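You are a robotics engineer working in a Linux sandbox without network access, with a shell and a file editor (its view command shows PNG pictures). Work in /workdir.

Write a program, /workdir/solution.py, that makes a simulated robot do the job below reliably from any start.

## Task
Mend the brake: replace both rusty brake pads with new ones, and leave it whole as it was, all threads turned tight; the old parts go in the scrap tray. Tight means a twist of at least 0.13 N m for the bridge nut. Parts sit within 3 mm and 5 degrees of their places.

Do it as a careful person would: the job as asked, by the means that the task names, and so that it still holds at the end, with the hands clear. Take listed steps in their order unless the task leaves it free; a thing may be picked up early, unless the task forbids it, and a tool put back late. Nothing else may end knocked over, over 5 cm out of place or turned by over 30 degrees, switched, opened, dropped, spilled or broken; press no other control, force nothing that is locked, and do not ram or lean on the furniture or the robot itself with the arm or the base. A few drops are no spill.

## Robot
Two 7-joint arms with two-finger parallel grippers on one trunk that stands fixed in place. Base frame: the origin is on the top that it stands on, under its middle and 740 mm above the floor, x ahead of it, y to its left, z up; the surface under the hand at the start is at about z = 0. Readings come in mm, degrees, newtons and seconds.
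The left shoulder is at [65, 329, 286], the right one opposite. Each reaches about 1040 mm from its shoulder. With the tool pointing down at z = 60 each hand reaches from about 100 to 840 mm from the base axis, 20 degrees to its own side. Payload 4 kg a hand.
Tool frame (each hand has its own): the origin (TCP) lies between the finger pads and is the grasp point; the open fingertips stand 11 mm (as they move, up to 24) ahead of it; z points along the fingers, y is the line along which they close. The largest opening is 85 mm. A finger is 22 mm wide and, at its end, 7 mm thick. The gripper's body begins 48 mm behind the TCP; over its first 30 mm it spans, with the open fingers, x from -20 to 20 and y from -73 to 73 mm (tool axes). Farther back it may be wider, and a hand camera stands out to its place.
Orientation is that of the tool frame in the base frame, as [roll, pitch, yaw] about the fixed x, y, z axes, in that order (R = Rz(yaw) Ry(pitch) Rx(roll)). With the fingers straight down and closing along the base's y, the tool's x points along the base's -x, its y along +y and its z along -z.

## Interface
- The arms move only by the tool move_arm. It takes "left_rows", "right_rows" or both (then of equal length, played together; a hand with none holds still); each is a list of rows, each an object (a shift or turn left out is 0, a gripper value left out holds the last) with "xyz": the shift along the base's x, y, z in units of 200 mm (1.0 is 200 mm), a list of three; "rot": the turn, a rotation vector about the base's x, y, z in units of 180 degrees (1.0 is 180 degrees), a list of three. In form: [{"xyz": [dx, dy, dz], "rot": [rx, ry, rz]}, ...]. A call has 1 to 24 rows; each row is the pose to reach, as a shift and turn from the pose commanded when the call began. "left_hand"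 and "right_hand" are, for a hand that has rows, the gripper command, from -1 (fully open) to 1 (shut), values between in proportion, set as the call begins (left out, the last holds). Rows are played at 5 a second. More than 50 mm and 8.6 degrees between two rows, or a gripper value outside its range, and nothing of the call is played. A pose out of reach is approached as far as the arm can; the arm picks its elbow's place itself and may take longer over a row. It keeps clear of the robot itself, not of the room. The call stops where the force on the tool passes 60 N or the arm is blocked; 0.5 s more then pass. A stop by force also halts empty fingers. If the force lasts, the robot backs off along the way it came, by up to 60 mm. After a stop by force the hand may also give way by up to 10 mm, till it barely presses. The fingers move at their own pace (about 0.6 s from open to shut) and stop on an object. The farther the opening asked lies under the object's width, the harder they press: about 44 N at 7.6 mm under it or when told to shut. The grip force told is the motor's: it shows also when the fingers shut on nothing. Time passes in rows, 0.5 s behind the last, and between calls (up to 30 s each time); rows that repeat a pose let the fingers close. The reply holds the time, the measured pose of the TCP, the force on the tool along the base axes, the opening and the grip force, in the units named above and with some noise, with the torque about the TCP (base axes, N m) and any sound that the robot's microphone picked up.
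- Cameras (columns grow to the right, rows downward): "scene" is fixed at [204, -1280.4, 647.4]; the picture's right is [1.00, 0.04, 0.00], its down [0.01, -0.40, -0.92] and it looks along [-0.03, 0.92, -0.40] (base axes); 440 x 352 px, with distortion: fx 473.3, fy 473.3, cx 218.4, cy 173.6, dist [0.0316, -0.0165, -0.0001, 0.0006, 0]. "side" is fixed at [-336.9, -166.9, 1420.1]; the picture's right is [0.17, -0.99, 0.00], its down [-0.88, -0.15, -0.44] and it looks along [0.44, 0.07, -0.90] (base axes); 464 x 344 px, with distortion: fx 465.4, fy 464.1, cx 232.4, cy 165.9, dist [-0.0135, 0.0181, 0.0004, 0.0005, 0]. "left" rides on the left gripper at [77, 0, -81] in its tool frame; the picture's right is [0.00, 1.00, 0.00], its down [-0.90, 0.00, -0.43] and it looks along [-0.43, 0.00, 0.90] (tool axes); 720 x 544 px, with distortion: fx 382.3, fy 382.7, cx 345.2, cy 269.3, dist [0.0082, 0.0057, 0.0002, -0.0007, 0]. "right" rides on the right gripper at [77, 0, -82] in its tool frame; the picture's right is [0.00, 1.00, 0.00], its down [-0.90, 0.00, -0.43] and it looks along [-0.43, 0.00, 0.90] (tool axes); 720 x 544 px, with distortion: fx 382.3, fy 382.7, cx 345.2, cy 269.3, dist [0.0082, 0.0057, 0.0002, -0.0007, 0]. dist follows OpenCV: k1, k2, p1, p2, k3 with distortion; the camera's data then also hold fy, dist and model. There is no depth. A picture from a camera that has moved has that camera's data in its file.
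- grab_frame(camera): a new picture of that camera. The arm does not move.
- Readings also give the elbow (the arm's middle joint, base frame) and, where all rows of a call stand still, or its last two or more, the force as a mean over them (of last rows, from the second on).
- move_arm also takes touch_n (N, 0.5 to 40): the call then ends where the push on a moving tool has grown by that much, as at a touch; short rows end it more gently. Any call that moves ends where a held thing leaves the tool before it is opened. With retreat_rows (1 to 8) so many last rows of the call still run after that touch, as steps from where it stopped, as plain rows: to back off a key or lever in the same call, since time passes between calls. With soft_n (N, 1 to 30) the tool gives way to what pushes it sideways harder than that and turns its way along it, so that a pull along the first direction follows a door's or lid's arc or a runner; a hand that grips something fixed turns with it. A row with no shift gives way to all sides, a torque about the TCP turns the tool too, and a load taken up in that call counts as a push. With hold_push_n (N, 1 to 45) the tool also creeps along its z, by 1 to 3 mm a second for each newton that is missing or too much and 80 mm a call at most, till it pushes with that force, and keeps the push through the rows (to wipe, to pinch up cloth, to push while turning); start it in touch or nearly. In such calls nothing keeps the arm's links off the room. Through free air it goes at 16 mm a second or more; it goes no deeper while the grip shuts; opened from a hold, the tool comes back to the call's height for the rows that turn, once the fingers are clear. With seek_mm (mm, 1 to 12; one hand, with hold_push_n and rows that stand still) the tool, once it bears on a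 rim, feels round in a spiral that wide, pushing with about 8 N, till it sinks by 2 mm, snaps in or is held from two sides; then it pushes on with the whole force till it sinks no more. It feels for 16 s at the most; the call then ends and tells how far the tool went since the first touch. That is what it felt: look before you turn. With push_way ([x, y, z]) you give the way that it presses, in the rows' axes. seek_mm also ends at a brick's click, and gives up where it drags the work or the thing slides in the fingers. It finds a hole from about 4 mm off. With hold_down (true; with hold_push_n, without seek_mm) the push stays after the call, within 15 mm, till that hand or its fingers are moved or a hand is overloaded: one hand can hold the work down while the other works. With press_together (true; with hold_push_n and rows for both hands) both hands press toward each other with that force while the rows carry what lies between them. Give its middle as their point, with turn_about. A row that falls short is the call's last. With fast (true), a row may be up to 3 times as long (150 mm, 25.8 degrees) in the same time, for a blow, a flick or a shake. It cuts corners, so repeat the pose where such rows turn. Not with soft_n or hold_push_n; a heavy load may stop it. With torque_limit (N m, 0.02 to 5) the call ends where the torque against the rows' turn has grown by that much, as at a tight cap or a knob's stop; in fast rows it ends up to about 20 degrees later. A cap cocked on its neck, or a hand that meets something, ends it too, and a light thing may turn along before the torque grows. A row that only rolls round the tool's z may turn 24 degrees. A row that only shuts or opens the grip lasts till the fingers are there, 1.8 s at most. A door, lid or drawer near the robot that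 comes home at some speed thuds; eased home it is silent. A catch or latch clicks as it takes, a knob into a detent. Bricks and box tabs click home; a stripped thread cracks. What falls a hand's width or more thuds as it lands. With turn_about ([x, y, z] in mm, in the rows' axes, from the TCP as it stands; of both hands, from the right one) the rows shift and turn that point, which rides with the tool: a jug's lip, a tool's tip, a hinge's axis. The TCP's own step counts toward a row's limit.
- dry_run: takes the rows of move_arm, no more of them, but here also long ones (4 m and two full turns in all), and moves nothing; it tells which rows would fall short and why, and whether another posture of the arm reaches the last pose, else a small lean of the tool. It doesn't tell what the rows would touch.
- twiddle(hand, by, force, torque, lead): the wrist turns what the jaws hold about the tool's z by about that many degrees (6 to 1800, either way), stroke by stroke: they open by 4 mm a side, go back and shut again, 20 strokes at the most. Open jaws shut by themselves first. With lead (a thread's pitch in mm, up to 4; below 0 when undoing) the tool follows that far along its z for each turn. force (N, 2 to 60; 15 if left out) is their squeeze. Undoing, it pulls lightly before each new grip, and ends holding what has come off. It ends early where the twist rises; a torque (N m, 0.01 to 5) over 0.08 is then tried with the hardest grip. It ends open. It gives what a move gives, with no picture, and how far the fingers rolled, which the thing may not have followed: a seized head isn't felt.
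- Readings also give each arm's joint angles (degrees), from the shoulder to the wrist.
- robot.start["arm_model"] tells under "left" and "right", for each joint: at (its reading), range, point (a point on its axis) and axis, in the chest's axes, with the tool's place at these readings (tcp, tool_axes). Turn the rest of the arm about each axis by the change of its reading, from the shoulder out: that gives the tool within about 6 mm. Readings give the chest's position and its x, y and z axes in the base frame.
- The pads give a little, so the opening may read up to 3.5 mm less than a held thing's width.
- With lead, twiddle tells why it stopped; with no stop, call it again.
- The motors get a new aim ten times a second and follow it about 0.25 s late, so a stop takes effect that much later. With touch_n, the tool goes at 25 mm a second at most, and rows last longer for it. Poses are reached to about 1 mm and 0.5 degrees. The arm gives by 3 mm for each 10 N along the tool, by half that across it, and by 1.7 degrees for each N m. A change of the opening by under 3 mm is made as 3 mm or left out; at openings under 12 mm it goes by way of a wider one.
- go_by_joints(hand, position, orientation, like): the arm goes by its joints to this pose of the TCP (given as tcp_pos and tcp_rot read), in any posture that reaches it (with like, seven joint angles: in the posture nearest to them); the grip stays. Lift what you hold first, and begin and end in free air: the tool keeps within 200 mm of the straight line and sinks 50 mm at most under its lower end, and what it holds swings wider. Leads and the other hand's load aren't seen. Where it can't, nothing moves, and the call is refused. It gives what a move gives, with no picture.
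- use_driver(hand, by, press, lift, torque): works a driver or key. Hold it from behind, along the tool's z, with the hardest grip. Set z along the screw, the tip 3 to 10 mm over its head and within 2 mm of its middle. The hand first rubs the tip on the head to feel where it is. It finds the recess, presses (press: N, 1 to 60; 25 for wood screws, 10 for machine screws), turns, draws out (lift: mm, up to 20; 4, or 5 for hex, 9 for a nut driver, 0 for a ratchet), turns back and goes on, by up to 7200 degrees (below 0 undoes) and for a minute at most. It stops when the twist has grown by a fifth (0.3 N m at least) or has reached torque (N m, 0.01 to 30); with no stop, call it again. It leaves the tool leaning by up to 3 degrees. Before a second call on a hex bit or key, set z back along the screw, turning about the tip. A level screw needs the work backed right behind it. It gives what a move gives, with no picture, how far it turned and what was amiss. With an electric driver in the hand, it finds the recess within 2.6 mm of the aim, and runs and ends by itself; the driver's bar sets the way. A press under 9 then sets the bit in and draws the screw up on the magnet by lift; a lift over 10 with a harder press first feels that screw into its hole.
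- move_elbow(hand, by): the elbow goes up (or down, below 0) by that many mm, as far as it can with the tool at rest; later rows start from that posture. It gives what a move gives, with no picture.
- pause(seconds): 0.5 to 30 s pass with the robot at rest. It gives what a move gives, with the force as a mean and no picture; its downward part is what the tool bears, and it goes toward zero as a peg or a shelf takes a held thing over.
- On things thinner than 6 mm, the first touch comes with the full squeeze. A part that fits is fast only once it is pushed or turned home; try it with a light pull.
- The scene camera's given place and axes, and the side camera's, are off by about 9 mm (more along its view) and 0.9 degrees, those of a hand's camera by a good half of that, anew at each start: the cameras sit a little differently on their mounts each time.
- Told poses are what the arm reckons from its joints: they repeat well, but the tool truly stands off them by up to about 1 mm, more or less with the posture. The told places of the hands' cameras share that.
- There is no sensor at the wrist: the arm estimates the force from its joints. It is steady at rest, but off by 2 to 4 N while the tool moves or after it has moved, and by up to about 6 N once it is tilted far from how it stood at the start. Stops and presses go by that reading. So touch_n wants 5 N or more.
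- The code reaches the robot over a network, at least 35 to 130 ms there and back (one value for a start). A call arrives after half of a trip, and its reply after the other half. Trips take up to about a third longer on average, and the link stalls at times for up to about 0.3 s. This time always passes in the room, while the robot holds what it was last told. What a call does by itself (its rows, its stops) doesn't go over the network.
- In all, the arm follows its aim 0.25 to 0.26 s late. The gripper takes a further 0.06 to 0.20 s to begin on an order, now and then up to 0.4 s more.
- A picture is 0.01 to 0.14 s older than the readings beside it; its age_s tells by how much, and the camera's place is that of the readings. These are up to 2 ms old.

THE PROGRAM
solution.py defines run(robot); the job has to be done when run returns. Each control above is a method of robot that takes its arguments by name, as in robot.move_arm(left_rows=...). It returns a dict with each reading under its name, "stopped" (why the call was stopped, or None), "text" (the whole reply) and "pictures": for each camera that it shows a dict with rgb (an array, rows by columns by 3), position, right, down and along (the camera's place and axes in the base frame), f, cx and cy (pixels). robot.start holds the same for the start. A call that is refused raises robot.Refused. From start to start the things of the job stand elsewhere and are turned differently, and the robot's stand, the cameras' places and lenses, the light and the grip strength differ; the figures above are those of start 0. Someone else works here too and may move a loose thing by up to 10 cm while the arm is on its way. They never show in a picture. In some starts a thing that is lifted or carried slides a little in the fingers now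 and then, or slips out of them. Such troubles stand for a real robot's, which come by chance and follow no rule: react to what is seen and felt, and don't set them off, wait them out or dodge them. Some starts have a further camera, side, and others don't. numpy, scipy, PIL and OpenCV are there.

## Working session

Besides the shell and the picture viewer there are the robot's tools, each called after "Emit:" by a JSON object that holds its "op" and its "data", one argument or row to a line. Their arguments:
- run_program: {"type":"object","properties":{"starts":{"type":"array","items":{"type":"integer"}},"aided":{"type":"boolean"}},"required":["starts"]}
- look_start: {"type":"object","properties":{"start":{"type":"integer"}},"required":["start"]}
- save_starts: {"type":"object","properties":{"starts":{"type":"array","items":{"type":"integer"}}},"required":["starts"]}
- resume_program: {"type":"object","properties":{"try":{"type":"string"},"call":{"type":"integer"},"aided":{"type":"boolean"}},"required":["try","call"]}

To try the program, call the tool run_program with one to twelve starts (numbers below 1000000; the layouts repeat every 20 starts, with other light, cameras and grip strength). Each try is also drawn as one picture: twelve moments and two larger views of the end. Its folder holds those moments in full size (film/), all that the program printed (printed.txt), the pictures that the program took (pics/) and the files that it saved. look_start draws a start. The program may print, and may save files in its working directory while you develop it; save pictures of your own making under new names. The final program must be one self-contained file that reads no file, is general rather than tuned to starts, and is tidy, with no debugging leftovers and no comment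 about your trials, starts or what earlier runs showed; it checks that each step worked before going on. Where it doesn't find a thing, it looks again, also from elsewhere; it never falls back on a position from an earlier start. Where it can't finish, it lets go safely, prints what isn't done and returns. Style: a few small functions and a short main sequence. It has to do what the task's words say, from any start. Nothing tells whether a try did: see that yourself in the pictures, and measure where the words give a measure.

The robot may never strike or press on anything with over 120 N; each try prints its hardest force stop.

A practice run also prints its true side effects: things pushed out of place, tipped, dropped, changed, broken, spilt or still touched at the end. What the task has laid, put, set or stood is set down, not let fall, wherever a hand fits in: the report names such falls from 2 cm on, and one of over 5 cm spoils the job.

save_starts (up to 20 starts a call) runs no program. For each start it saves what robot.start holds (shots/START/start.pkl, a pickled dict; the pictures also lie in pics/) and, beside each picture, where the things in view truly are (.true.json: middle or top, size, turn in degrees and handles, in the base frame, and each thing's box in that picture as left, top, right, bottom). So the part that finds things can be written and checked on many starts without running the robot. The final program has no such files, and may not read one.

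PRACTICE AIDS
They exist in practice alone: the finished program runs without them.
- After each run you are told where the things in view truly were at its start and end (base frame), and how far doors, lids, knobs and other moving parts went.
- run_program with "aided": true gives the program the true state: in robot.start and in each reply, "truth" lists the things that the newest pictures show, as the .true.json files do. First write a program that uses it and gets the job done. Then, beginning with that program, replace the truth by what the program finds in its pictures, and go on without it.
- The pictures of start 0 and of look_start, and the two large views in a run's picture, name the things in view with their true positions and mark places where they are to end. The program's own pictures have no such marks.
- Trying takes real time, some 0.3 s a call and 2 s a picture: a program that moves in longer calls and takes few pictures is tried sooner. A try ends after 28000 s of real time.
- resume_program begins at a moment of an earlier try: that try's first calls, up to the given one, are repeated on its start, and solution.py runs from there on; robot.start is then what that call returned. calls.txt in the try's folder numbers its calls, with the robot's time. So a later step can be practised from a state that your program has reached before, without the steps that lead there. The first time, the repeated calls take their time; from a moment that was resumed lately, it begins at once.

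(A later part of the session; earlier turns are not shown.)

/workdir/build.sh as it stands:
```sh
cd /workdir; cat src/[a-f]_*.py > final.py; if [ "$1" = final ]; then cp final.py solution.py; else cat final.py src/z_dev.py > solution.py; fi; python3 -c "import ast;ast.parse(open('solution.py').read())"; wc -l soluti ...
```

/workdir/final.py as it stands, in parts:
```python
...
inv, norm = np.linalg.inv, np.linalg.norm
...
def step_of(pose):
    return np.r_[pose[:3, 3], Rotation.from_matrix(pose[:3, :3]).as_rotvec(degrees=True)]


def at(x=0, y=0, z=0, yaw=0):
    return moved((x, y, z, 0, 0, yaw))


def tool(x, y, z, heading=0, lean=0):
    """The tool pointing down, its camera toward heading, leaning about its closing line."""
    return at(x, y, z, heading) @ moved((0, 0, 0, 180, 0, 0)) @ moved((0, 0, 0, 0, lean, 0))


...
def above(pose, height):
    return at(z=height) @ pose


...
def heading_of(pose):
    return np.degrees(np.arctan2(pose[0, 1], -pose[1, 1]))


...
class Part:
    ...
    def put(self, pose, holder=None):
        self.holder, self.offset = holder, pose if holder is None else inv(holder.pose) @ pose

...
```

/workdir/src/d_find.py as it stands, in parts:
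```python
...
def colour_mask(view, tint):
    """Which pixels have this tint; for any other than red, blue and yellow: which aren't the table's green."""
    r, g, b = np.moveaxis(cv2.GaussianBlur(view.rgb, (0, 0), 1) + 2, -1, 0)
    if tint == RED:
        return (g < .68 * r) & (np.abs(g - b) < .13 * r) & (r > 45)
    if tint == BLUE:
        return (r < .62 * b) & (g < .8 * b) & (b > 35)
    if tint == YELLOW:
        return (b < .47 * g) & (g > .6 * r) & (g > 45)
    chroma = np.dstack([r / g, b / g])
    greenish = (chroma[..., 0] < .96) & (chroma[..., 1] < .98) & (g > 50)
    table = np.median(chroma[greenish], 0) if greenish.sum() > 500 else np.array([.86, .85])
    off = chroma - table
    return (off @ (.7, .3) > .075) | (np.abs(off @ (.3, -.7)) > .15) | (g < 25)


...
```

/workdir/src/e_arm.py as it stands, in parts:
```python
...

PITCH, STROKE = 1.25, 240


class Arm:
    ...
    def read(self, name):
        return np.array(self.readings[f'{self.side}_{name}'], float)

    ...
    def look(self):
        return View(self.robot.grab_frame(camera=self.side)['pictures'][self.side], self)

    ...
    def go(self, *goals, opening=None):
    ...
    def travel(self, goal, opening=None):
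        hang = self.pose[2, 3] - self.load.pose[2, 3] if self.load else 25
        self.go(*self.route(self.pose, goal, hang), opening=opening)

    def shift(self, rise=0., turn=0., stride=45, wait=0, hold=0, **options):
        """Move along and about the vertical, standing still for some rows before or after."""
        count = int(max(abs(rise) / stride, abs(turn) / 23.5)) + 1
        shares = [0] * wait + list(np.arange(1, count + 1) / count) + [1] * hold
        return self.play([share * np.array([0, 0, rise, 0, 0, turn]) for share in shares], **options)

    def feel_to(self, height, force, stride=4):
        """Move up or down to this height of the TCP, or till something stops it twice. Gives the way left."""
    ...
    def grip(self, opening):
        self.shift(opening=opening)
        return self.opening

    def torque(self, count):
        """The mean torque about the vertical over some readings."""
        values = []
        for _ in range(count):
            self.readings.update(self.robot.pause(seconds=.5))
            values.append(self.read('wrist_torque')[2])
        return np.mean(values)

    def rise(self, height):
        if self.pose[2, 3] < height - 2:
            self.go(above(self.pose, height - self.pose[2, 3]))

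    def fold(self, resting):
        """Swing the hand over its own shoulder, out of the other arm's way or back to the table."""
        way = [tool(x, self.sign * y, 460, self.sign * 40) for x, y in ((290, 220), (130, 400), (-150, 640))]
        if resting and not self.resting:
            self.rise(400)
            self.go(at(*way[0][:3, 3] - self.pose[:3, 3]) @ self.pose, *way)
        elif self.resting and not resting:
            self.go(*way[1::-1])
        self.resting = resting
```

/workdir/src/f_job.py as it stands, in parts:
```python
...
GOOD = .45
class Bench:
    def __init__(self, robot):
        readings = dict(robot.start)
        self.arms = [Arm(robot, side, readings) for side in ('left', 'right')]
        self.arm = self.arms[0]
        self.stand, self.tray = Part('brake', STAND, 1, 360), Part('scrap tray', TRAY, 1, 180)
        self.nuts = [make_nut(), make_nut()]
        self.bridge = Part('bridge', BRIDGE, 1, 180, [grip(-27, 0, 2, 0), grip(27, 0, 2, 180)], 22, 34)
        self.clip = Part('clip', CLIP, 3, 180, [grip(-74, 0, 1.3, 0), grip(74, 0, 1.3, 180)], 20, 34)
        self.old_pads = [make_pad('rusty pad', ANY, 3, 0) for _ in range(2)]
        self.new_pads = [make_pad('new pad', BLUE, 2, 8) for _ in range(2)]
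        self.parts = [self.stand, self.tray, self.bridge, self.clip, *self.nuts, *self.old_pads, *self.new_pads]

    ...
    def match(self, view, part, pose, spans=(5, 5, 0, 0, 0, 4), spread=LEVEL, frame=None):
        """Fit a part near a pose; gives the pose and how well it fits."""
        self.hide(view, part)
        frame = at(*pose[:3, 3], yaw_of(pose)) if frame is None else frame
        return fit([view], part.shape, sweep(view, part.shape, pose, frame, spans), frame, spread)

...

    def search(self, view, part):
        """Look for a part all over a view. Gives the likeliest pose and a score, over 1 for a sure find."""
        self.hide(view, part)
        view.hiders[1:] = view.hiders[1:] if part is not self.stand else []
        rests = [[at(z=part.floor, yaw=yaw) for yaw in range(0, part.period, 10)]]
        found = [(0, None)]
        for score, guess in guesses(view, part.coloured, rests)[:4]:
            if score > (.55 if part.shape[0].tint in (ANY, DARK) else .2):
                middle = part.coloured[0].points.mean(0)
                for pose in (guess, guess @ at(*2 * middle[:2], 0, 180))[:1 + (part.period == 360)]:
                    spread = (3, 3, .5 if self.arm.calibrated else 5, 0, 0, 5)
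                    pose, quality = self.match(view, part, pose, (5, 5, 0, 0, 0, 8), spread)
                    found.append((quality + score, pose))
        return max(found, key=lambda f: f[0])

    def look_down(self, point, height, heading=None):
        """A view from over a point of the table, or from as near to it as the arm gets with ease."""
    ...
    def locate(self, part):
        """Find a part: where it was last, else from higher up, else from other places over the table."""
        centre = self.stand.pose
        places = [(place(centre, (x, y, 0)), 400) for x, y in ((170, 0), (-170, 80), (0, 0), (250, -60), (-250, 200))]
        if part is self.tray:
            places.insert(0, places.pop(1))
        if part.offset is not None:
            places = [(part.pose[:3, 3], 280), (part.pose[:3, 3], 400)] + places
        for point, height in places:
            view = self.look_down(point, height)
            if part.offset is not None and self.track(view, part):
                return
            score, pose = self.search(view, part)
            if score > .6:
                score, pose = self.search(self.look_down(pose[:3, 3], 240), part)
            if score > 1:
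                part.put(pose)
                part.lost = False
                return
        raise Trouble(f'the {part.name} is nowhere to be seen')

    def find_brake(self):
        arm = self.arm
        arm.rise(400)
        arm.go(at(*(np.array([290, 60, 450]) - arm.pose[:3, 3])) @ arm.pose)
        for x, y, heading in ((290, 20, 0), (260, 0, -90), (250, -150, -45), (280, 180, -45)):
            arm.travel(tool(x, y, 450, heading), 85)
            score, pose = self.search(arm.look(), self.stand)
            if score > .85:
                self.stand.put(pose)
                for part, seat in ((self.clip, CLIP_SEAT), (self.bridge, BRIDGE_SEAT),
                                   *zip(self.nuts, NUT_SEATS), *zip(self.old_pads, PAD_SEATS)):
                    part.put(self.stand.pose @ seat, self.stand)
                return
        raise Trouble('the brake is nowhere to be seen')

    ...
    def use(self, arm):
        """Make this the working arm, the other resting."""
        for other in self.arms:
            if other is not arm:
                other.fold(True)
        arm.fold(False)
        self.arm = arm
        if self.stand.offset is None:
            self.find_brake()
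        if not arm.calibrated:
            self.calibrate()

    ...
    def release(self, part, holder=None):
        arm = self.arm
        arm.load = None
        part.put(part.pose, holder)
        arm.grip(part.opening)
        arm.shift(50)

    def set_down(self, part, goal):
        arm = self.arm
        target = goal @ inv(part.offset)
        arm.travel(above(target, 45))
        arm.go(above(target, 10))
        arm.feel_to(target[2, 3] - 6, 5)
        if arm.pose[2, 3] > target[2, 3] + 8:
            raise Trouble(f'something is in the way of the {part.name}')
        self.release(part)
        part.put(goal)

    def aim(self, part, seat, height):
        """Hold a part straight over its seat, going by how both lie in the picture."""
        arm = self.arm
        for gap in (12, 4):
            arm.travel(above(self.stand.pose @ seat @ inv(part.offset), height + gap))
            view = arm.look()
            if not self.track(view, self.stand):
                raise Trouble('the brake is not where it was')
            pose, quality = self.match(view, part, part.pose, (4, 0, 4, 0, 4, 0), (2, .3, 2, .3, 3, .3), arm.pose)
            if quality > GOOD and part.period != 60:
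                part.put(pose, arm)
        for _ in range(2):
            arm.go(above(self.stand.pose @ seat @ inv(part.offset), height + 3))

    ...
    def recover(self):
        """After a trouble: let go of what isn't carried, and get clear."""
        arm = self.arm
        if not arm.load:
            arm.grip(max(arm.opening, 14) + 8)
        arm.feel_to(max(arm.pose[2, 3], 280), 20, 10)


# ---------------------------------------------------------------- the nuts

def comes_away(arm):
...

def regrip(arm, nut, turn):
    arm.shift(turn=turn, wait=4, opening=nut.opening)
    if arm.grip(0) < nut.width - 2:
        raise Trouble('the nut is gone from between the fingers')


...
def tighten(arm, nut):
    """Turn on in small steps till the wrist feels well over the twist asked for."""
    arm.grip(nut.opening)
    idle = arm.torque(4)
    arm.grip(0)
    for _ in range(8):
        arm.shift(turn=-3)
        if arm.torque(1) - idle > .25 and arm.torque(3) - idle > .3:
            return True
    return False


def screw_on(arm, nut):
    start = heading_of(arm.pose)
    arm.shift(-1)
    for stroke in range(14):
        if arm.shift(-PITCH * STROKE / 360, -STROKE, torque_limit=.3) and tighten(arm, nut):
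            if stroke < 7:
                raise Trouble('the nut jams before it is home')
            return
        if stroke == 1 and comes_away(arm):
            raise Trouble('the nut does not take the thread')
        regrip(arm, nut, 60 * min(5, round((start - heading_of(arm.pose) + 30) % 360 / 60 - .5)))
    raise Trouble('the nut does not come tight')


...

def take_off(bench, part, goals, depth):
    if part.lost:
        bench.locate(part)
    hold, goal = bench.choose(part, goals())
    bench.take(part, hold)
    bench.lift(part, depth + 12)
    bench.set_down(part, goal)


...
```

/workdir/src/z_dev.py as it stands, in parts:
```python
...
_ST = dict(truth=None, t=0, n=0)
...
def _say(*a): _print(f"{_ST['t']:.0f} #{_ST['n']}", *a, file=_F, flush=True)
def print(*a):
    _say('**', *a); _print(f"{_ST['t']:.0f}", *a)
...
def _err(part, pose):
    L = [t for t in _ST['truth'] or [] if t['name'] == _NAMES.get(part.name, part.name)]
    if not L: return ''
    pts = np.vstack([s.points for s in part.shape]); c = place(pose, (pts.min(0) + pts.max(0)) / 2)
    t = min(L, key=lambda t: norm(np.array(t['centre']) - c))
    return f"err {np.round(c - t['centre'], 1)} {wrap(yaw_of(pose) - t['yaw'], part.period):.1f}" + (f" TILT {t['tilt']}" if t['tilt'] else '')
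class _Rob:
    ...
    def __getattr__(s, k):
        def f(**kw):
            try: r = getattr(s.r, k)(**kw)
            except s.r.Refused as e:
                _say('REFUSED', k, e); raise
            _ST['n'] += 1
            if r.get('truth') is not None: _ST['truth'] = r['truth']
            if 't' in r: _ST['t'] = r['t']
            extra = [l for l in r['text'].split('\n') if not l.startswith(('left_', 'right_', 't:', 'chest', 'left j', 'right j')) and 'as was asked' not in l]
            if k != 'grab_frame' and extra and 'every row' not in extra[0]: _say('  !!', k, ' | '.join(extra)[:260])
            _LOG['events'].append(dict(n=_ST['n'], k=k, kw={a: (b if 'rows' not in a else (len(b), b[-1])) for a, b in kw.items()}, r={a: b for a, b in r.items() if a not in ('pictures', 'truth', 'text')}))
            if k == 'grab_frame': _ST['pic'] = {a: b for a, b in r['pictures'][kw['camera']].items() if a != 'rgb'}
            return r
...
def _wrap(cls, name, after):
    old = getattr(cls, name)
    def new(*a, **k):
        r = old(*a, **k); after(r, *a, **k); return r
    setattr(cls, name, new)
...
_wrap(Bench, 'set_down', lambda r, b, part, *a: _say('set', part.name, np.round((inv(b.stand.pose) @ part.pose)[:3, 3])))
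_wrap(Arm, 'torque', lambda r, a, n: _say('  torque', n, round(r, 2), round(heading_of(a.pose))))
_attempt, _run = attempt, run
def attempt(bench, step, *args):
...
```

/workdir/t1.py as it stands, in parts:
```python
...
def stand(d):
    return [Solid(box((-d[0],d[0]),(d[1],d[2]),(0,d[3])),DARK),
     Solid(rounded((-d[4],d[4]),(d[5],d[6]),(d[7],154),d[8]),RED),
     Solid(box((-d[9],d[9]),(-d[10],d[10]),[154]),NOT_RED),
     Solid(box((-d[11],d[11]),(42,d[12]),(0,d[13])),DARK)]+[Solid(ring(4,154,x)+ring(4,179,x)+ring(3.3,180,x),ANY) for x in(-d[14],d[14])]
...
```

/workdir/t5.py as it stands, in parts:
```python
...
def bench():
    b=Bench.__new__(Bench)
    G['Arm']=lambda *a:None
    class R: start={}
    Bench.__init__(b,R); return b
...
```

View /workdir/v/o.png

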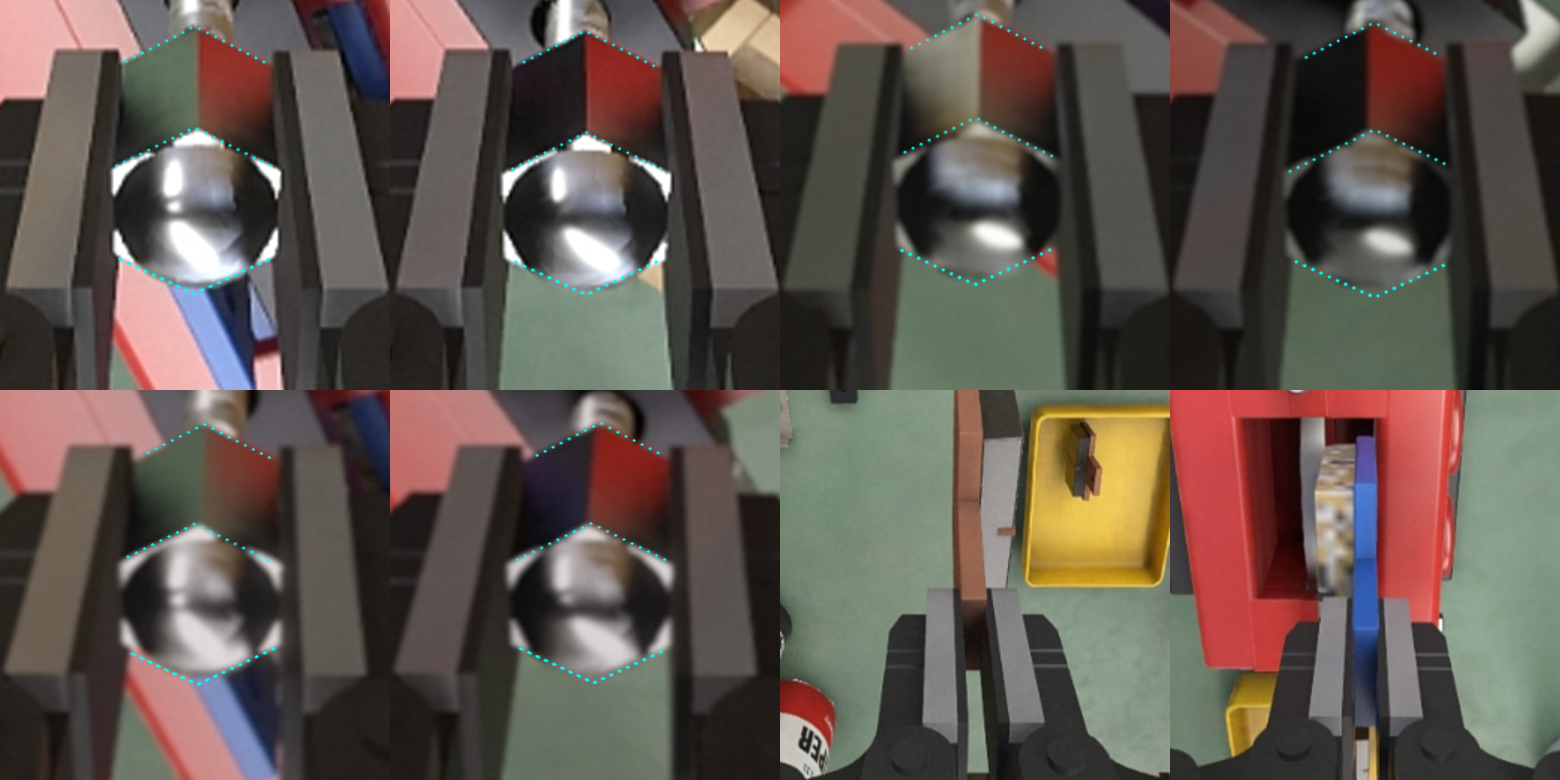

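```bash
cd /workdir && python3 - <<'E'
def sub(p,a,b):
    s=open(p).read(); assert s.count(a)==1,(p,a,s.count(a)); open(p,'w').write(s.replace(a,b))
sub('src/d_find.py',"(r < .62 * b) & (g < .8 * b) & (b > 35)","(r < .76 * b) & (g < .85 * b) & (b > 35)")
e='src/e_arm.py'; j='src/f_job.py'
sub(e,'''    def torque(self, count):
        """The mean torque about the vertical over some readings."""
        values = []
        for _ in range(count):
            self.readings.update(self.robot.pause(seconds=.5))
            values.append(self.read('wrist_torque')[2])
        return np.mean(values)

''','')
sub(e,'''    def fold(self, resting):
        """Swing the hand over its own shoulder, out of the other arm's way or back to the table."""
        way = [tool(x, self.sign * y, 460, self.sign * 40) for x, y in ((290, 220), (130, 400), (-150, 640))]
        if resting and not self.resting:
            self.rise(400)
            self.go(at(*way[0][:3, 3] - self.pose[:3, 3]) @ self.pose, *way)
        elif self.resting and not resting:
            self.go(*way[1::-1])
        self.resting = resting''','''    def unwind(self):
        """Go by the joints to a plain posture, high over the table."""
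        self.rise(380)
        try:
            self.readings.update(self.robot.go_by_joints(
                hand=self.side, position=[330, self.sign * 60, 440], orientation=[180, 0, -self.sign * 45],
                like=[45, 10, 0, 70, 0, 100, 0]))
        except self.robot.Refused as refusal:
            print(refusal)

    def fold(self, resting):
        """Swing the hand over its own shoulder, out of the other arm's way or back to the table."""
        way = [tool(x, self.sign * y, 460, self.sign * 40) for x, y in ((290, 220), (130, 400), (-150, 640))]
        if resting and not self.resting:
            self.rise(400)
            self.go(at(*way[0][:3, 3] - self.pose[:3, 3]) @ self.pose, *way)
        elif self.resting and not resting:
            self.go(*way[1::-1])
        self.resting = resting''')
sub(j,"        self.arm = self.arms[0]\n","        self.arm = None\n")
sub(j,'''        for other in self.arms:
            if other is not arm:
                other.fold(True)
        arm.fold(False)
        self.arm = arm
''','''        if arm is not self.arm:
            self.arms[1 - self.arms.index(arm)].fold(True)
            self.arm = arm
            arm.fold(False)
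            arm.unwind()
''')
sub(j,'''        arm.rise(400)
        arm.go(at(*(np.array([290, 60, 450]) - arm.pose[:3, 3])) @ arm.pose)
''','')
sub(j,"((170, 0), (-170, 80), (0, 0), (250, -60), (-250, 200))]","((230, 0), (-170, 80), (0, 0), (250, -100), (-250, 200))]")
sub(j,'''        for point, height in places:
            view = self.look_down(point, height)
''','''        arms = [self.arm] + [arm for arm in self.arms if arm is not self.arm and not self.arm.load]
        for arm, (point, height) in itertools.product(arms, places):
            self.use(arm)
            view = self.look_down(point, height)
''')
sub(j,'''    def search(self, view, part):''','''    def track_load(self, view):
        """Update how the carried part sits in the fingers, down which it may have slid."""
        arm, part = self.arm, self.arm.load
        frame = at(*arm.pose[:3, 3], heading_of(arm.pose))
        if part.period == 60:
            spans, spread = (0, 0, 2, 0, 0, 0), (0, 0, 2, 0, 0, 0)
        else:
            spans, spread = (2, 0, 2, 0, 4, 0), (1, .3, 2, .3, 3, .3)
        fits = [self.match(view, part, above(part.pose, -slide), spans, spread, frame) for slide in (0, 4, 8, 12, 16)]
        pose, quality = max(fits, key=lambda m: m[1] + .1 * (m is fits[0]))
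        if quality > GOOD:
            part.put(pose, arm)

    def search(self, view, part):''')
sub(j,'''        arm.travel(above(target, 45))
        arm.go(above(target, 10))
        arm.feel_to(target[2, 3] - 6, 5)
        if arm.pose[2, 3] > target[2, 3] + 8:
''','''        arm.travel(above(target, 60))
        self.track_load(arm.look())
        target = goal @ inv(part.offset)
        arm.go(above(target, 22))
        arm.feel_to(target[2, 3] - 6, 5)
        if arm.pose[2, 3] > target[2, 3] + 19:
''')
sub(j,'''        for gap in (12, 4):
''','''        for gap in (22, 5):
''')
sub(j,'''            pose, quality = self.match(view, part, part.pose, (4, 0, 4, 0, 4, 0), (2, .3, 2, .3, 3, .3), arm.pose)
            if quality > GOOD and part.period != 60:
                part.put(pose, arm)
''','''            self.track_load(view)
''')
sub(j,'''        arm.feel_to(max(arm.pose[2, 3], 280), 20, 10)
''','''        arm.feel_to(max(arm.pose[2, 3], 280), 20, 10)
        arm.unwind()
        if self.stand.lost:
            self.locate(self.stand)
''')
sub(j,'''    arm.grip(nut.opening)
    idle = arm.torque(4)
    arm.grip(0)
    for _ in range(8):
        arm.shift(turn=-3)
        if arm.torque(1) - idle > .25 and arm.torque(3) - idle > .3:
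            return True
    return False
''','''    arm.shift(hold=5, opening=nut.opening)
    arm.shift(hold=2)
    idle, twists = arm.read('wrist_torque')[2], [0]
    arm.grip(0)
    for _ in range(6):
        arm.shift(turn=-3)
        twists.append(arm.read('wrist_torque')[2] - idle)
        if min(twists[-2:]) > 2 * TIGHT:
            return True
    return False
''')
sub(e,"PITCH, STROKE = 1.25, 240\n","PITCH, STROKE, TIGHT = 1.25, 240, .13\n")
sub(j,'''def regrip(arm, nut, turn):
    arm.shift(turn=turn, wait=4, opening=nut.opening)''','''def regrip(arm, nut, turn, rise=0):
    arm.shift(rise, turn, wait=4, opening=nut.opening)''')
sub(j,'''def screw_on(arm, nut):
''','''def screw_on(arm, nut, slide):
''')
sub(j,'''        regrip(arm, nut, 60 * min(5, round((start - heading_of(arm.pose) + 30) % 360 / 60 - .5)))
''','''        regrip(arm, nut, 60 * min(5, (start - heading_of(arm.pose) + 30) % 360 // 60), -slide * (stroke == 0))
''')
sub(j,'''    arm.load = None
    nut.put(nut.pose, bench.stand)
    screw_on(arm, nut)
''','''    arm.load, slide = None, (inv(nut.offset) - hold)[2, 3]
    nut.put(nut.pose, bench.stand)
    screw_on(arm, nut, slide)
''')
sub(j,'''def take_off(bench, part, goals, depth):
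    if part.lost:
        bench.locate(part)
''','''def take_off(bench, part, goals, depth):
    if part.lost:
        bench.locate(part)
''')
z='src/z_dev.py'
sub(z,"_wrap(Arm, 'torque', lambda r, a, n: _say('  torque', n, round(r, 2), round(heading_of(a.pose))))\n","""_wrap(Bench, 'track_load', lambda r, b, v: _say('  load', b.arm.load.name, np.round(step_of(inv(_ST['off']) @ b.arm.load.offset), 1), _err(b.arm.load, b.arm.load.pose)))
_wrap(Bench, 'lift', lambda r, b, part, *a: _ST.update(off=part.offset))
_SEEN = {}
def _watch(T):
    for t in T:
        if t['name'] in ('brake stand', 'scrap tray', 'slotted pad block', 'black spin-on filter', 'caliper paint can', 'brake leaflet'):
            if t['name'] in _SEEN and norm(np.subtract(_SEEN[t['name']], t['centre'])) > 4: _say('MOVED', t['name'], _SEEN[t['name']], t['centre'], t['yaw'])
            _SEEN[t['name']] = t['centre']
""")
sub(z,"_ST['truth'] = r['truth']","_ST['truth'] = r['truth']; _watch(r['truth'])")
E
cat > tr.sh <<'E'
# tr.sh run: short trace
for r in "$@"; do echo "=== $r"; grep -v "  fit \|torque grew\|  took\| took \| set \|=====" runs/$r/trace.txt | awk '!/  load/ || /TILT [2-9]|TILT [1-9][0-9]/ || 1' | cut -c1-190; done
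E
sh build.sh
```

```text
1016 solution.py
```

Emit:
{"op": "run_program", "data": {
  "starts": [2,3,4,6,7,8,9,10,11,13,14,15],
  "aided": true
}}

```text
start 2: the program ran to its end; ended at 768 s after 439 calls; force stops 0; side effects: none; picture: runs/013_start2/film.png
truly, at the start (base frame, mm): new brake pad middle [194.0, -163.0, 42.0], turned -84.0 degrees; new brake pad middle [250.0, -157.0, 42.0], turned -84.0 degrees; pad retainer clip middle [250.0, 100.0, 164.0], turned -90.0 degrees; black caliper bridge middle [250.0, 100.0, 162.0], turned -90.0 degrees; bridge nut middle [250.0, 147.0, 180.0], turned -90.0 degrees; bridge nut middle [250.0, 53.0, 180.0], turned -90.0 degrees; rusty brake pad middle [238.0, 100.0, 145.0], turned -90.0 degrees; rusty brake pad middle [262.0, 100.0, 145.0], turned 90.0 degrees; scrap top [260.0, 370.0, 4.0], turned -90.0 degrees; brake stand middle [255.0, 100.0, 90.0], turned -90.0 degrees; brake leaflet middle [526.0, -142.0, 133.0], turned -83.0 degrees; slotted pad block middle [222.0, -160.0, 11.0], turned -84.0 degrees; scrap tray middle [260.0, 370.0, 18.0], turned -90.0 degrees; black spin-on filter middle [600.0, 520.0, 41.0], turned -90.0 degrees
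truly, at the end (base frame, mm): new brake pad middle [262.0, 100.0, 145.0], turned 90.0 degrees; new brake pad middle [238.0, 99.0, 145.0], turned -90.0 degrees; pad retainer clip middle [251.0, 100.0, 164.0], turned 90.0 degrees; black caliper bridge middle [250.0, 100.0, 162.0], turned -90.0 degrees; bridge nut middle [250.0, 147.0, 180.0], turned 147.0 degrees; bridge nut middle [250.0, 53.0, 180.0], turned 135.0 degrees; rusty brake pad middle [282.0, 404.0, 38.0], turned 90.0 degrees; rusty brake pad middle [283.0, 334.0, 38.0], turned 90.0 degrees; scrap top [260.0, 370.0, 4.0], turned -90.0 degrees; brake stand middle [255.0, 100.0, 90.0], turned -90.0 degrees; slotted pad block middle [222.0, -160.0, 11.0], turned -84.0 degrees; scrap tray middle [260.0, 370.0, 18.0], turned -90.0 degrees; brake leaflet middle [526.0, -142.0, 133.0], turned -83.0 degrees
768 done

start 3: the program ran to its end; ended at 810 s after 448 calls; force stops 0; side effects: none; picture: runs/013_start3/film.png
truly, at the start (base frame, mm): new brake pad middle [182.0, -244.0, 42.0], turned -103.0 degrees; new brake pad middle [237.0, -256.0, 42.0], turned -103.0 degrees; pad retainer clip middle [200.0, 50.0, 164.0], turned -90.0 degrees; black caliper bridge middle [200.0, 50.0, 162.0], turned -90.0 degrees; bridge nut middle [200.0, 97.0, 180.0], turned -90.0 degrees; bridge nut middle [200.0, 3.0, 180.0], turned -90.0 degrees; rusty brake pad middle [188.0, 50.0, 145.0], turned -90.0 degrees; rusty brake pad middle [212.0, 50.0, 145.0], turned 90.0 degrees; scrap top [210.0, 320.0, 4.0], turned -90.0 degrees; brake stand middle [205.0, 50.0, 90.0], turned -90.0 degrees; brake leaflet middle [481.0, -252.0, 133.0], turned -90.0 degrees; scrap tray middle [210.0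, 320.0, 18.0], turned -90.0 degrees; slotted pad block middle [210.0, -250.0, 11.0], turned -103.0 degrees; black spin-on filter middle [550.0, 470.0, 41.0], turned -90.0 degrees
truly, at the end (base frame, mm): new brake pad middle [213.0, 50.0, 145.0], turned 90.0 degrees; new brake pad middle [189.0, 51.0, 145.0], turned -90.0 degrees; pad retainer clip middle [201.0, 50.0, 164.0], turned -90.0 degrees; black caliper bridge middle [201.0, 50.0, 162.0], turned -90.0 degrees; bridge nut middle [201.0, 98.0, 180.0], turned 124.0 degrees; bridge nut middle [201.0, 4.0, 180.0], turned 124.0 degrees; rusty brake pad middle [232.0, 284.0, 38.0], turned -90.0 degrees; rusty brake pad middle [190.0, 285.0, 38.0], turned 90.0 degrees; scrap top [210.0, 320.0, 4.0], turned -90.0 degrees; brake stand middle [206.0, 51.0, 90.0], turned -90.0 degrees; scrap tray middle [210.0, 320.0, 18.0], turned -90.0 degrees; slotted pad block middle [210.0, -250.0, 11.0], turned -103.0 degrees
810 done

start 4: the program ran to its end; ended at 346 s after 170 calls; force stops 0; side effects: none; picture: runs/013_start4/film.png
truly, at the start (base frame, mm): new brake pad middle [381.0, -343.0, 42.0], turned -69.0 degrees; new brake pad middle [433.0, -323.0, 42.0], turned -69.0 degrees; pad retainer clip middle [318.0, -106.0, 164.0], turned -45.0 degrees; black caliper bridge middle [318.0, -106.0, 162.0], turned -45.0 degrees; bridge nut middle [285.0, -73.0, 180.0], turned -45.0 degrees; bridge nut middle [351.0, -139.0, 180.0], turned -45.0 degrees; rusty brake pad middle [310.0, -114.0, 145.0], turned -45.0 degrees; rusty brake pad middle [326.0, -98.0, 145.0], turned 135.0 degrees; scrap top [134.0, 92.0, 4.0], turned -45.0 degrees; brake stand middle [322.0, -102.0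, 90.0], turned -45.0 degrees; slotted pad block middle [407.0, -333.0, 11.0], turned -69.0 degrees
truly, at the end (base frame, mm): new brake pad middle [381.0, -343.0, 42.0], turned -69.0 degrees; new brake pad middle [433.0, -323.0, 42.0], turned -69.0 degrees; pad retainer clip middle [316.0, -107.0, 164.0], turned -44.0 degrees; black caliper bridge middle [316.0, -106.0, 162.0], turned -44.0 degrees; bridge nut middle [384.0, 84.0, 12.0], turned 135.0 degrees; bridge nut middle [333.0, 119.0, 12.0], turned 135.0 degrees; rusty brake pad middle [308.0, -115.0, 145.0], turned -45.0 degrees; rusty brake pad middle [324.0, -98.0, 145.0], turned 135.0 degrees; scrap top [134.0, 92.0, 4.0], turned -45.0 degrees; brake stand middle [320.0, -103.0, 90.0], turned -45.0 degrees
291 the bridge slipped out of the fingers
310 the bridge is not where it was
324 the bridge is not where it was
340 the bridge is not where it was
346 not done: the bridge is not where it was

start 6: the program ran to its end; ended at 429 s after 241 calls; force stops 0; side effects: none; picture: runs/013_start6/film.png
truly, at the start (base frame, mm): new brake pad middle [49.0, -226.0, 42.0], turned -84.0 degrees; new brake pad middle [105.0, -220.0, 42.0], turned -84.0 degrees; pad retainer clip middle [200.0, -50.0, 164.0], turned -90.0 degrees; black caliper bridge middle [200.0, -50.0, 162.0], turned -90.0 degrees; bridge nut middle [200.0, -3.0, 180.0], turned -90.0 degrees; bridge nut middle [200.0, -97.0, 180.0], turned -90.0 degrees; rusty brake pad middle [188.0, -50.0, 145.0], turned -90.0 degrees; rusty brake pad middle [212.0, -50.0, 145.0], turned 90.0 degrees; scrap top [210.0, 220.0, 4.0], turned -90.0 degrees; brake stand middle [205.0, -50.0, 90.0], turned -90.0 degrees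; brake leaflet middle [414.0, -434.0, 133.0], turned -96.0 degrees
truly, at the end (base frame, mm): new brake pad middle [49.0, -226.0, 42.0], turned -84.0 degrees; new brake pad middle [105.0, -220.0, 42.0], turned -84.0 degrees; pad retainer clip middle [388.0, 149.0, 10.0], turned -89.0 degrees; black caliper bridge middle [469.0, 70.0, 6.0], turned -90.0 degrees; bridge nut middle [381.0, 20.0, 12.0], turned 90.0 degrees; bridge nut middle [288.0, 47.0, 12.0], turned -167.0 degrees; rusty brake pad middle [233.0, 184.0, 38.0], turned -90.0 degrees; rusty brake pad middle [188.0, 181.0, 38.0], turned 90.0 degrees; scrap top [210.0, 220.0, 4.0], turned -90.0 degrees; brake stand middle [204.0, -50.0, 90.0], turned -90.0 degrees
255 the bridge nut slipped out of the fingers
282 the bridge slipped out of the fingers
389 the left arm did not get to [ 104. -220.  240.]
399 the left arm did not get to [ 104. -220.  240.]
411 the left arm did not get to [ 104. -220.  240.]
422 the left arm did not get to [ 104. -219.  240.]
429 not done: the left arm did not get to [ 104. -219.  240.]

start 7: the program ran to its end; ended at 383 s after 192 calls; force stops 0; side effects: none; picture: runs/013_start7/film.png
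truly, at the start (base frame, mm): new brake pad middle [110.0, -171.0, 42.0], turned -103.0 degrees; new brake pad middle [164.0, -184.0, 42.0], turned -103.0 degrees; pad retainer clip middle [200.0, 50.0, 164.0], turned -90.0 degrees; black caliper bridge middle [200.0, 50.0, 162.0], turned -90.0 degrees; bridge nut middle [200.0, 97.0, 180.0], turned -90.0 degrees; bridge nut middle [200.0, 3.0, 180.0], turned -90.0 degrees; rusty brake pad middle [188.0, 50.0, 145.0], turned -90.0 degrees; rusty brake pad middle [212.0, 50.0, 145.0], turned 90.0 degrees; scrap top [210.0, 320.0, 4.0], turned -90.0 degrees; brake stand middle [205.0, 50.0, 90.0], turned -90.0 degrees; black spin-on filter middle [550.0, 470.0, 41.0], turned -90.0 degrees; caliper paint can middle [530.0, 600.0, 63.0], turned -90.0 degrees; scrap tray middle [210.0, 320.0, 18.0], turned -90.0 degrees
truly, at the end (base frame, mm): new brake pad middle [110.0, -171.0, 42.0], turned -103.0 degrees; new brake pad middle [164.0, -184.0, 42.0], turned -103.0 degrees; pad retainer clip middle [200.0, 51.0, 164.0], turned -91.0 degrees; black caliper bridge middle [440.0, 168.0, 6.0], turned -90.0 degrees; bridge nut middle [379.0, 107.0, 12.0], turned 90.0 degrees; bridge nut middle [381.0, 169.0, 12.0], turned 90.0 degrees; rusty brake pad middle [187.0, 50.0, 145.0], turned -90.0 degrees; rusty brake pad middle [211.0, 50.0, 145.0], turned 90.0 degrees; scrap top [210.0, 320.0, 4.0], turned -90.0 degrees; brake stand middle [204.0, 50.0, 90.0], turned -90.0 degrees
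320 the clip slipped out of the fingers
343 the fingers did not shut squarely on the clip
357 the clip is not where it was
376 the clip is not where it was
383 not done: the clip is not where it was

start 8: the program ran to its end; ended at 360 s after 183 calls; force stops 0; side effects: none; picture: runs/013_start8/film.png
truly, at the start (base frame, mm): new brake pad middle [183.0, -148.0, 42.0], turned -60.0 degrees; new brake pad middle [231.0, -120.0, 42.0], turned -60.0 degrees; pad retainer clip middle [250.0, 100.0, 164.0], turned -90.0 degrees; black caliper bridge middle [250.0, 100.0, 162.0], turned -90.0 degrees; bridge nut middle [250.0, 147.0, 180.0], turned -90.0 degrees; bridge nut middle [250.0, 53.0, 180.0], turned -90.0 degrees; rusty brake pad middle [238.0, 100.0, 145.0], turned -90.0 degrees; rusty brake pad middle [262.0, 100.0, 145.0], turned 90.0 degrees; scrap top [260.0, 370.0, 4.0], turned -90.0 degrees; brake stand middle [255.0, 100.0, 90.0], turned -90.0 degrees; brake leaflet middle [524.0, -146.0, 133.0], turned -81.0 degrees; slotted pad block middle [207.0, -134.0, 11.0], turned -60.0 degrees; scrap tray middle [260.0, 370.0, 18.0], turned -90.0 degrees
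truly, at the end (base frame, mm): new brake pad middle [183.0, -148.0, 42.0], turned -60.0 degrees; new brake pad middle [231.0, -120.0, 42.0], turned -60.0 degrees; pad retainer clip middle [249.0, 100.0, 164.0], turned -90.0 degrees; black caliper bridge middle [490.0, 229.0, 6.0], turned -90.0 degrees; bridge nut middle [430.0, 170.0, 12.0], turned 90.0 degrees; bridge nut middle [421.0, 239.0, 12.0], turned 90.0 degrees; rusty brake pad middle [238.0, 100.0, 145.0], turned -90.0 degrees; rusty brake pad middle [261.0, 99.0, 145.0], turned 90.0 degrees; scrap top [260.0, 370.0, 4.0], turned -90.0 degrees; brake stand middle [254.0, 99.0, 90.0], turned -90.0 degrees
311 the clip slipped out of the fingers
325 the clip is not where it was
340 the clip is not where it was
354 the clip is not where it was
360 not done: the clip is not where it was

start 9: the program ran to its end; ended at 947 s after 498 calls; force stops 0; side effects: none; picture: runs/013_start9/film.png
truly, at the start (base frame, mm): new brake pad middle [432.0, -297.0, 42.0], turned -61.0 degrees; new brake pad middle [481.0, -270.0, 42.0], turned -61.0 degrees; pad retainer clip middle [318.0, -106.0, 164.0], turned -45.0 degrees; black caliper bridge middle [318.0, -106.0, 162.0], turned -45.0 degrees; bridge nut middle [285.0, -73.0, 180.0], turned -45.0 degrees; bridge nut middle [351.0, -139.0, 180.0], turned -45.0 degrees; rusty brake pad middle [310.0, -114.0, 145.0], turned -45.0 degrees; rusty brake pad middle [326.0, -98.0, 145.0], turned 135.0 degrees; scrap top [134.0, 92.0, 4.0], turned -45.0 degrees; brake stand middle [322.0, -102.0, 90.0], turned -45.0 degrees
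truly, at the end (base frame, mm): new brake pad middle [297.0, 241.0, 34.0], turned 135.0 degrees; new brake pad middle [309.0, -114.0, 145.0], turned -45.0 degrees; pad retainer clip middle [437.0, 198.0, 10.0], turned -45.0 degrees; black caliper bridge middle [403.0, 148.0, 6.0], turned -44.0 degrees; bridge nut middle [403.0, 63.0, 12.0], turned 135.0 degrees; bridge nut middle [362.0, 105.0, 12.0], turned 135.0 degrees; rusty brake pad middle [177.0, 80.0, 38.0], turned -45.0 degrees; rusty brake pad middle [145.0, 50.0, 38.0], turned 134.0 degrees; scrap top [134.0, 92.0, 4.0], turned -45.0 degrees; black spin-on filter middle [269.0, 438.0, 41.0], turned -45.0 degrees; scrap tray middle [134.0, 92.0, 18.0], turned -45.0 degrees; caliper paint can middle [163.0, 516.0, 63.0], turned -45.0 degrees; brake stand middle [321.0, -103.0, 90.0], turned -45.0 degrees
517 the new pad does not go into its seat
654 the new pad does not go into its seat
788 the new pad does not go into its seat
924 the new pad does not go into its seat
946 not done: the new pad does not go into its seat

start 10: the program ran to its end; ended at 755 s after 406 calls; force stops 0; side effects: none; picture: runs/013_start10/film.png
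truly, at the start (base frame, mm): new brake pad middle [201.0, -160.0, 42.0], turned -74.0 degrees; new brake pad middle [255.0, -144.0, 42.0], turned -74.0 degrees; pad retainer clip middle [350.0, 100.0, 164.0], turned -90.0 degrees; black caliper bridge middle [350.0, 100.0, 162.0], turned -90.0 degrees; bridge nut middle [350.0, 147.0, 180.0], turned -90.0 degrees; bridge nut middle [350.0, 53.0, 180.0], turned -90.0 degrees; rusty brake pad middle [338.0, 100.0, 145.0], turned -90.0 degrees; rusty brake pad middle [362.0, 100.0, 145.0], turned 90.0 degrees; scrap top [360.0, 370.0, 4.0], turned -90.0 degrees; brake stand middle [355.0, 100.0, 90.0], turned -90.0 degrees; brake leaflet middle [551.0, -243.0, 133.0], turned -88.0 degrees; scrap tray middle [360.0, 370.0, 18.0], turned -90.0 degrees; slotted pad block middle [228.0, -152.0, 11.0], turned -74.0 degrees
truly, at the end (base frame, mm): new brake pad middle [362.0, 102.0, 145.0], turned 90.0 degrees; new brake pad middle [339.0, 101.0, 145.0], turned -90.0 degrees; pad retainer clip middle [350.0, 100.0, 164.0], turned -90.0 degrees; black caliper bridge middle [350.0, 100.0, 162.0], turned -90.0 degrees; bridge nut middle [350.0, 148.0, 180.0], turned 165.0 degrees; bridge nut middle [350.0, 54.0, 180.0], turned 149.0 degrees; rusty brake pad middle [339.0, 405.0, 38.0], turned 91.0 degrees; rusty brake pad middle [382.0, 405.0, 38.0], turned -89.0 degrees; scrap top [360.0, 370.0, 4.0], turned -90.0 degrees; brake stand middle [355.0, 101.0, 90.0], turned -90.0 degrees; scrap tray middle [360.0, 370.0, 18.0], turned -90.0 degrees; slotted pad block middle [228.0, -152.0, 11.0], turned -74.0 degrees; brake leaflet middle [551.0, -243.0, 133.0], turned -88.0 degrees
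755 done

start 11: the program ran to its end; ended at 770 s after 412 calls; force stops 0; side effects: none; picture: runs/013_start11/film.png
truly, at the start (base frame, mm): new brake pad middle [248.0, -293.0, 42.0], turned -92.0 degrees; new brake pad middle [304.0, -295.0, 42.0], turned -92.0 degrees; pad retainer clip middle [200.0, -100.0, 164.0], turned -90.0 degrees; black caliper bridge middle [200.0, -100.0, 162.0], turned -90.0 degrees; bridge nut middle [200.0, -53.0, 180.0], turned -90.0 degrees; bridge nut middle [200.0, -147.0, 180.0], turned -90.0 degrees; rusty brake pad middle [188.0, -100.0, 145.0], turned -90.0 degrees; rusty brake pad middle [212.0, -100.0, 145.0], turned 90.0 degrees; scrap top [210.0, 170.0, 4.0], turned -90.0 degrees; brake leaflet middle [478.0, -418.0, 133.0], turned -89.0 degrees; slotted pad block middle [276.0, -294.0, 11.0], turned -92.0 degrees; brake stand middle [205.0, -100.0, 90.0], turned -90.0 degrees
truly, at the end (base frame, mm): new brake pad middle [188.0, -100.0, 145.0], turned -90.0 degrees; new brake pad middle [212.0, -100.0, 145.0], turned 90.0 degrees; pad retainer clip middle [200.0, -99.0, 164.0], turned -90.0 degrees; black caliper bridge middle [201.0, -101.0, 162.0], turned -90.0 degrees; bridge nut middle [200.0, -53.0, 180.0], turned 126.0 degrees; bridge nut middle [200.0, -147.0, 180.0], turned 122.0 degrees; rusty brake pad middle [232.0, 130.0, 38.0], turned -91.0 degrees; rusty brake pad middle [189.0, 133.0, 38.0], turned 90.0 degrees; scrap top [210.0, 170.0, 4.0], turned -90.0 degrees; brake stand middle [205.0, -100.0, 90.0], turned -90.0 degrees; slotted pad block middle [276.0, -294.0, 11.0], turned -92.0 degrees; scrap tray middle [210.0, 170.0, 18.0], turned -90.0 degrees
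166 the fingers did not shut squarely on the bridge nut
770 done

start 13: the program ran to its end; ended at 419 s after 219 calls; force stops 0; side effects: none; picture: runs/013_start13/film.png
truly, at the start (base frame, mm): new brake pad middle [180.0, -322.0, 42.0], turned -111.0 degrees; new brake pad middle [232.0, -343.0, 42.0], turned -111.0 degrees; pad retainer clip middle [150.0, -100.0, 164.0], turned -90.0 degrees; black caliper bridge middle [150.0, -100.0, 162.0], turned -90.0 degrees; bridge nut middle [150.0, -53.0, 180.0], turned -90.0 degrees; bridge nut middle [150.0, -147.0, 180.0], turned -90.0 degrees; rusty brake pad middle [138.0, -100.0, 145.0], turned -90.0 degrees; rusty brake pad middle [162.0, -100.0, 145.0], turned 90.0 degrees; scrap top [160.0, 170.0, 4.0], turned -90.0 degrees; brake leaflet middle [435.0, -503.0, 133.0], turned -85.0 degrees; slotted pad block middle [206.0, -333.0, 11.0], turned -111.0 degrees; brake stand middle [155.0, -100.0, 90.0], turned -90.0 degrees
truly, at the end (base frame, mm): new brake pad middle [180.0, -322.0, 42.0], turned -111.0 degrees; new brake pad middle [232.0, -343.0, 42.0], turned -111.0 degrees; pad retainer clip middle [449.0, 37.0, 10.0], turned -90.0 degrees; black caliper bridge middle [390.0, 29.0, 6.0], turned -90.0 degrees; bridge nut middle [330.0, -31.0, 12.0], turned 90.0 degrees; bridge nut middle [321.0, 38.0, 12.0], turned 90.0 degrees; rusty brake pad middle [138.0, 130.0, 38.0], turned -90.0 degrees; rusty brake pad middle [183.0, 129.0, 38.0], turned 90.0 degrees; scrap top [160.0, 170.0, 4.0], turned -90.0 degrees; brake stand middle [154.0, -100.0, 90.0], turned -90.0 degrees
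378 the left arm did not get to [ 173. -287.  240.]
389 the left arm did not get to [ 173. -286.  240.]
400 the left arm did not get to [ 173. -286.  240.]
412 the left arm did not get to [ 173. -286.  240.]
418 not done: the left arm did not get to [ 173. -286.  240.]

start 14: the program ran to its end; ended at 494 s after 269 calls; force stops 0; side effects: bk pad1 is still touched; picture: runs/013_start14/film.png
truly, at the start (base frame, mm): new brake pad middle [94.0, -185.0, 42.0], turned -52.0 degrees; new brake pad middle [138.0, -151.0, 42.0], turned -52.0 degrees; pad retainer clip middle [200.0, 50.0, 164.0], turned -90.0 degrees; black caliper bridge middle [200.0, 50.0, 162.0], turned -90.0 degrees; bridge nut middle [200.0, 97.0, 180.0], turned -90.0 degrees; bridge nut middle [200.0, 3.0, 180.0], turned -90.0 degrees; rusty brake pad middle [188.0, 50.0, 145.0], turned -90.0 degrees; rusty brake pad middle [212.0, 50.0, 145.0], turned 90.0 degrees; scrap top [210.0, 320.0, 4.0], turned -90.0 degrees; black spin-on filter middle [550.0, 470.0, 41.0], turned -90.0 degrees; brake stand middle [205.0, 50.0, 90.0], turned -90.0 degrees; caliper paint can middle [530.0, 600.0, 63.0], turned -90.0 degrees; brake leaflet middle [489.0, -233.0, 133.0], turned -92.0 degrees
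truly, at the end (base frame, mm): new brake pad middle [94.0, -185.0, 42.0], turned -52.0 degrees; new brake pad middle [330.0, 173.0, 326.0], turned -90.0 degrees; pad retainer clip middle [498.0, 199.0, 10.0], turned -90.0 degrees; black caliper bridge middle [440.0, 179.0, 6.0], turned -90.0 degrees; bridge nut middle [380.0, 129.0, 12.0], turned 90.0 degrees; bridge nut middle [369.0, 190.0, 12.0], turned 90.0 degrees; rusty brake pad middle [233.0, 283.0, 38.0], turned -89.0 degrees; rusty brake pad middle [189.0, 286.0, 38.0], turned 90.0 degrees; scrap top [210.0, 320.0, 4.0], turned -90.0 degrees; brake stand middle [204.0, 50.0, 90.0], turned -90.0 degrees; scrap tray middle [210.0, 320.0, 18.0], turned -90.0 degrees
166 the fingers did not shut squarely on the bridge nut
485 the new pad does not go into its seat
494 not done: the right arm did not get to [315. 215. 132.]

start 15: the program ran to its end; ended at 424 s after 242 calls; force stops 0; side effects: none; picture: runs/013_start15/film.png
truly, at the start (base frame, mm): new brake pad middle [155.0, -284.0, 42.0], turned -88.0 degrees; new brake pad middle [211.0, -282.0, 42.0], turned -88.0 degrees; pad retainer clip middle [200.0, -50.0, 164.0], turned -90.0 degrees; black caliper bridge middle [200.0, -50.0, 162.0], turned -90.0 degrees; bridge nut middle [200.0, -3.0, 180.0], turned -90.0 degrees; bridge nut middle [200.0, -97.0, 180.0], turned -90.0 degrees; rusty brake pad middle [188.0, -50.0, 145.0], turned -90.0 degrees; rusty brake pad middle [212.0, -50.0, 145.0], turned 90.0 degrees; scrap top [210.0, 220.0, 4.0], turned -90.0 degrees; brake stand middle [205.0, -50.0, 90.0], turned -90.0 degrees; brake leaflet middle [442.0, -341.0, 133.0], turned -87.0 degrees; scrap tray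 middle [210.0, 220.0, 18.0], turned -90.0 degrees; slotted pad block middle [183.0, -283.0, 11.0], turned -88.0 degrees
truly, at the end (base frame, mm): new brake pad middle [155.0, -284.0, 42.0], turned -88.0 degrees; new brake pad middle [188.0, -50.0, 145.0], turned -90.0 degrees; pad retainer clip middle [501.0, 87.0, 10.0], turned -90.0 degrees; black caliper bridge middle [441.0, 68.0, 6.0], turned -90.0 degrees; bridge nut middle [381.0, 19.0, 12.0], turned 90.0 degrees; bridge nut middle [372.0, 89.0, 12.0], turned 90.0 degrees; rusty brake pad middle [232.0, 179.0, 38.0], turned -91.0 degrees; rusty brake pad middle [189.0, 181.0, 38.0], turned 90.0 degrees; scrap top [210.0, 220.0, 4.0], turned -90.0 degrees; brake stand middle [205.0, -50.0, 90.0], turned -90.0 degrees
386 the left arm did not get to [ 154. -284.  240.]
397 the left arm did not get to [ 153. -284.  240.]
407 the left arm did not get to [ 154. -284.  240.]
417 the left arm did not get to [ 154. -284.  240.]
424 not done: the left arm did not get to [ 154. -284.  240.]
```

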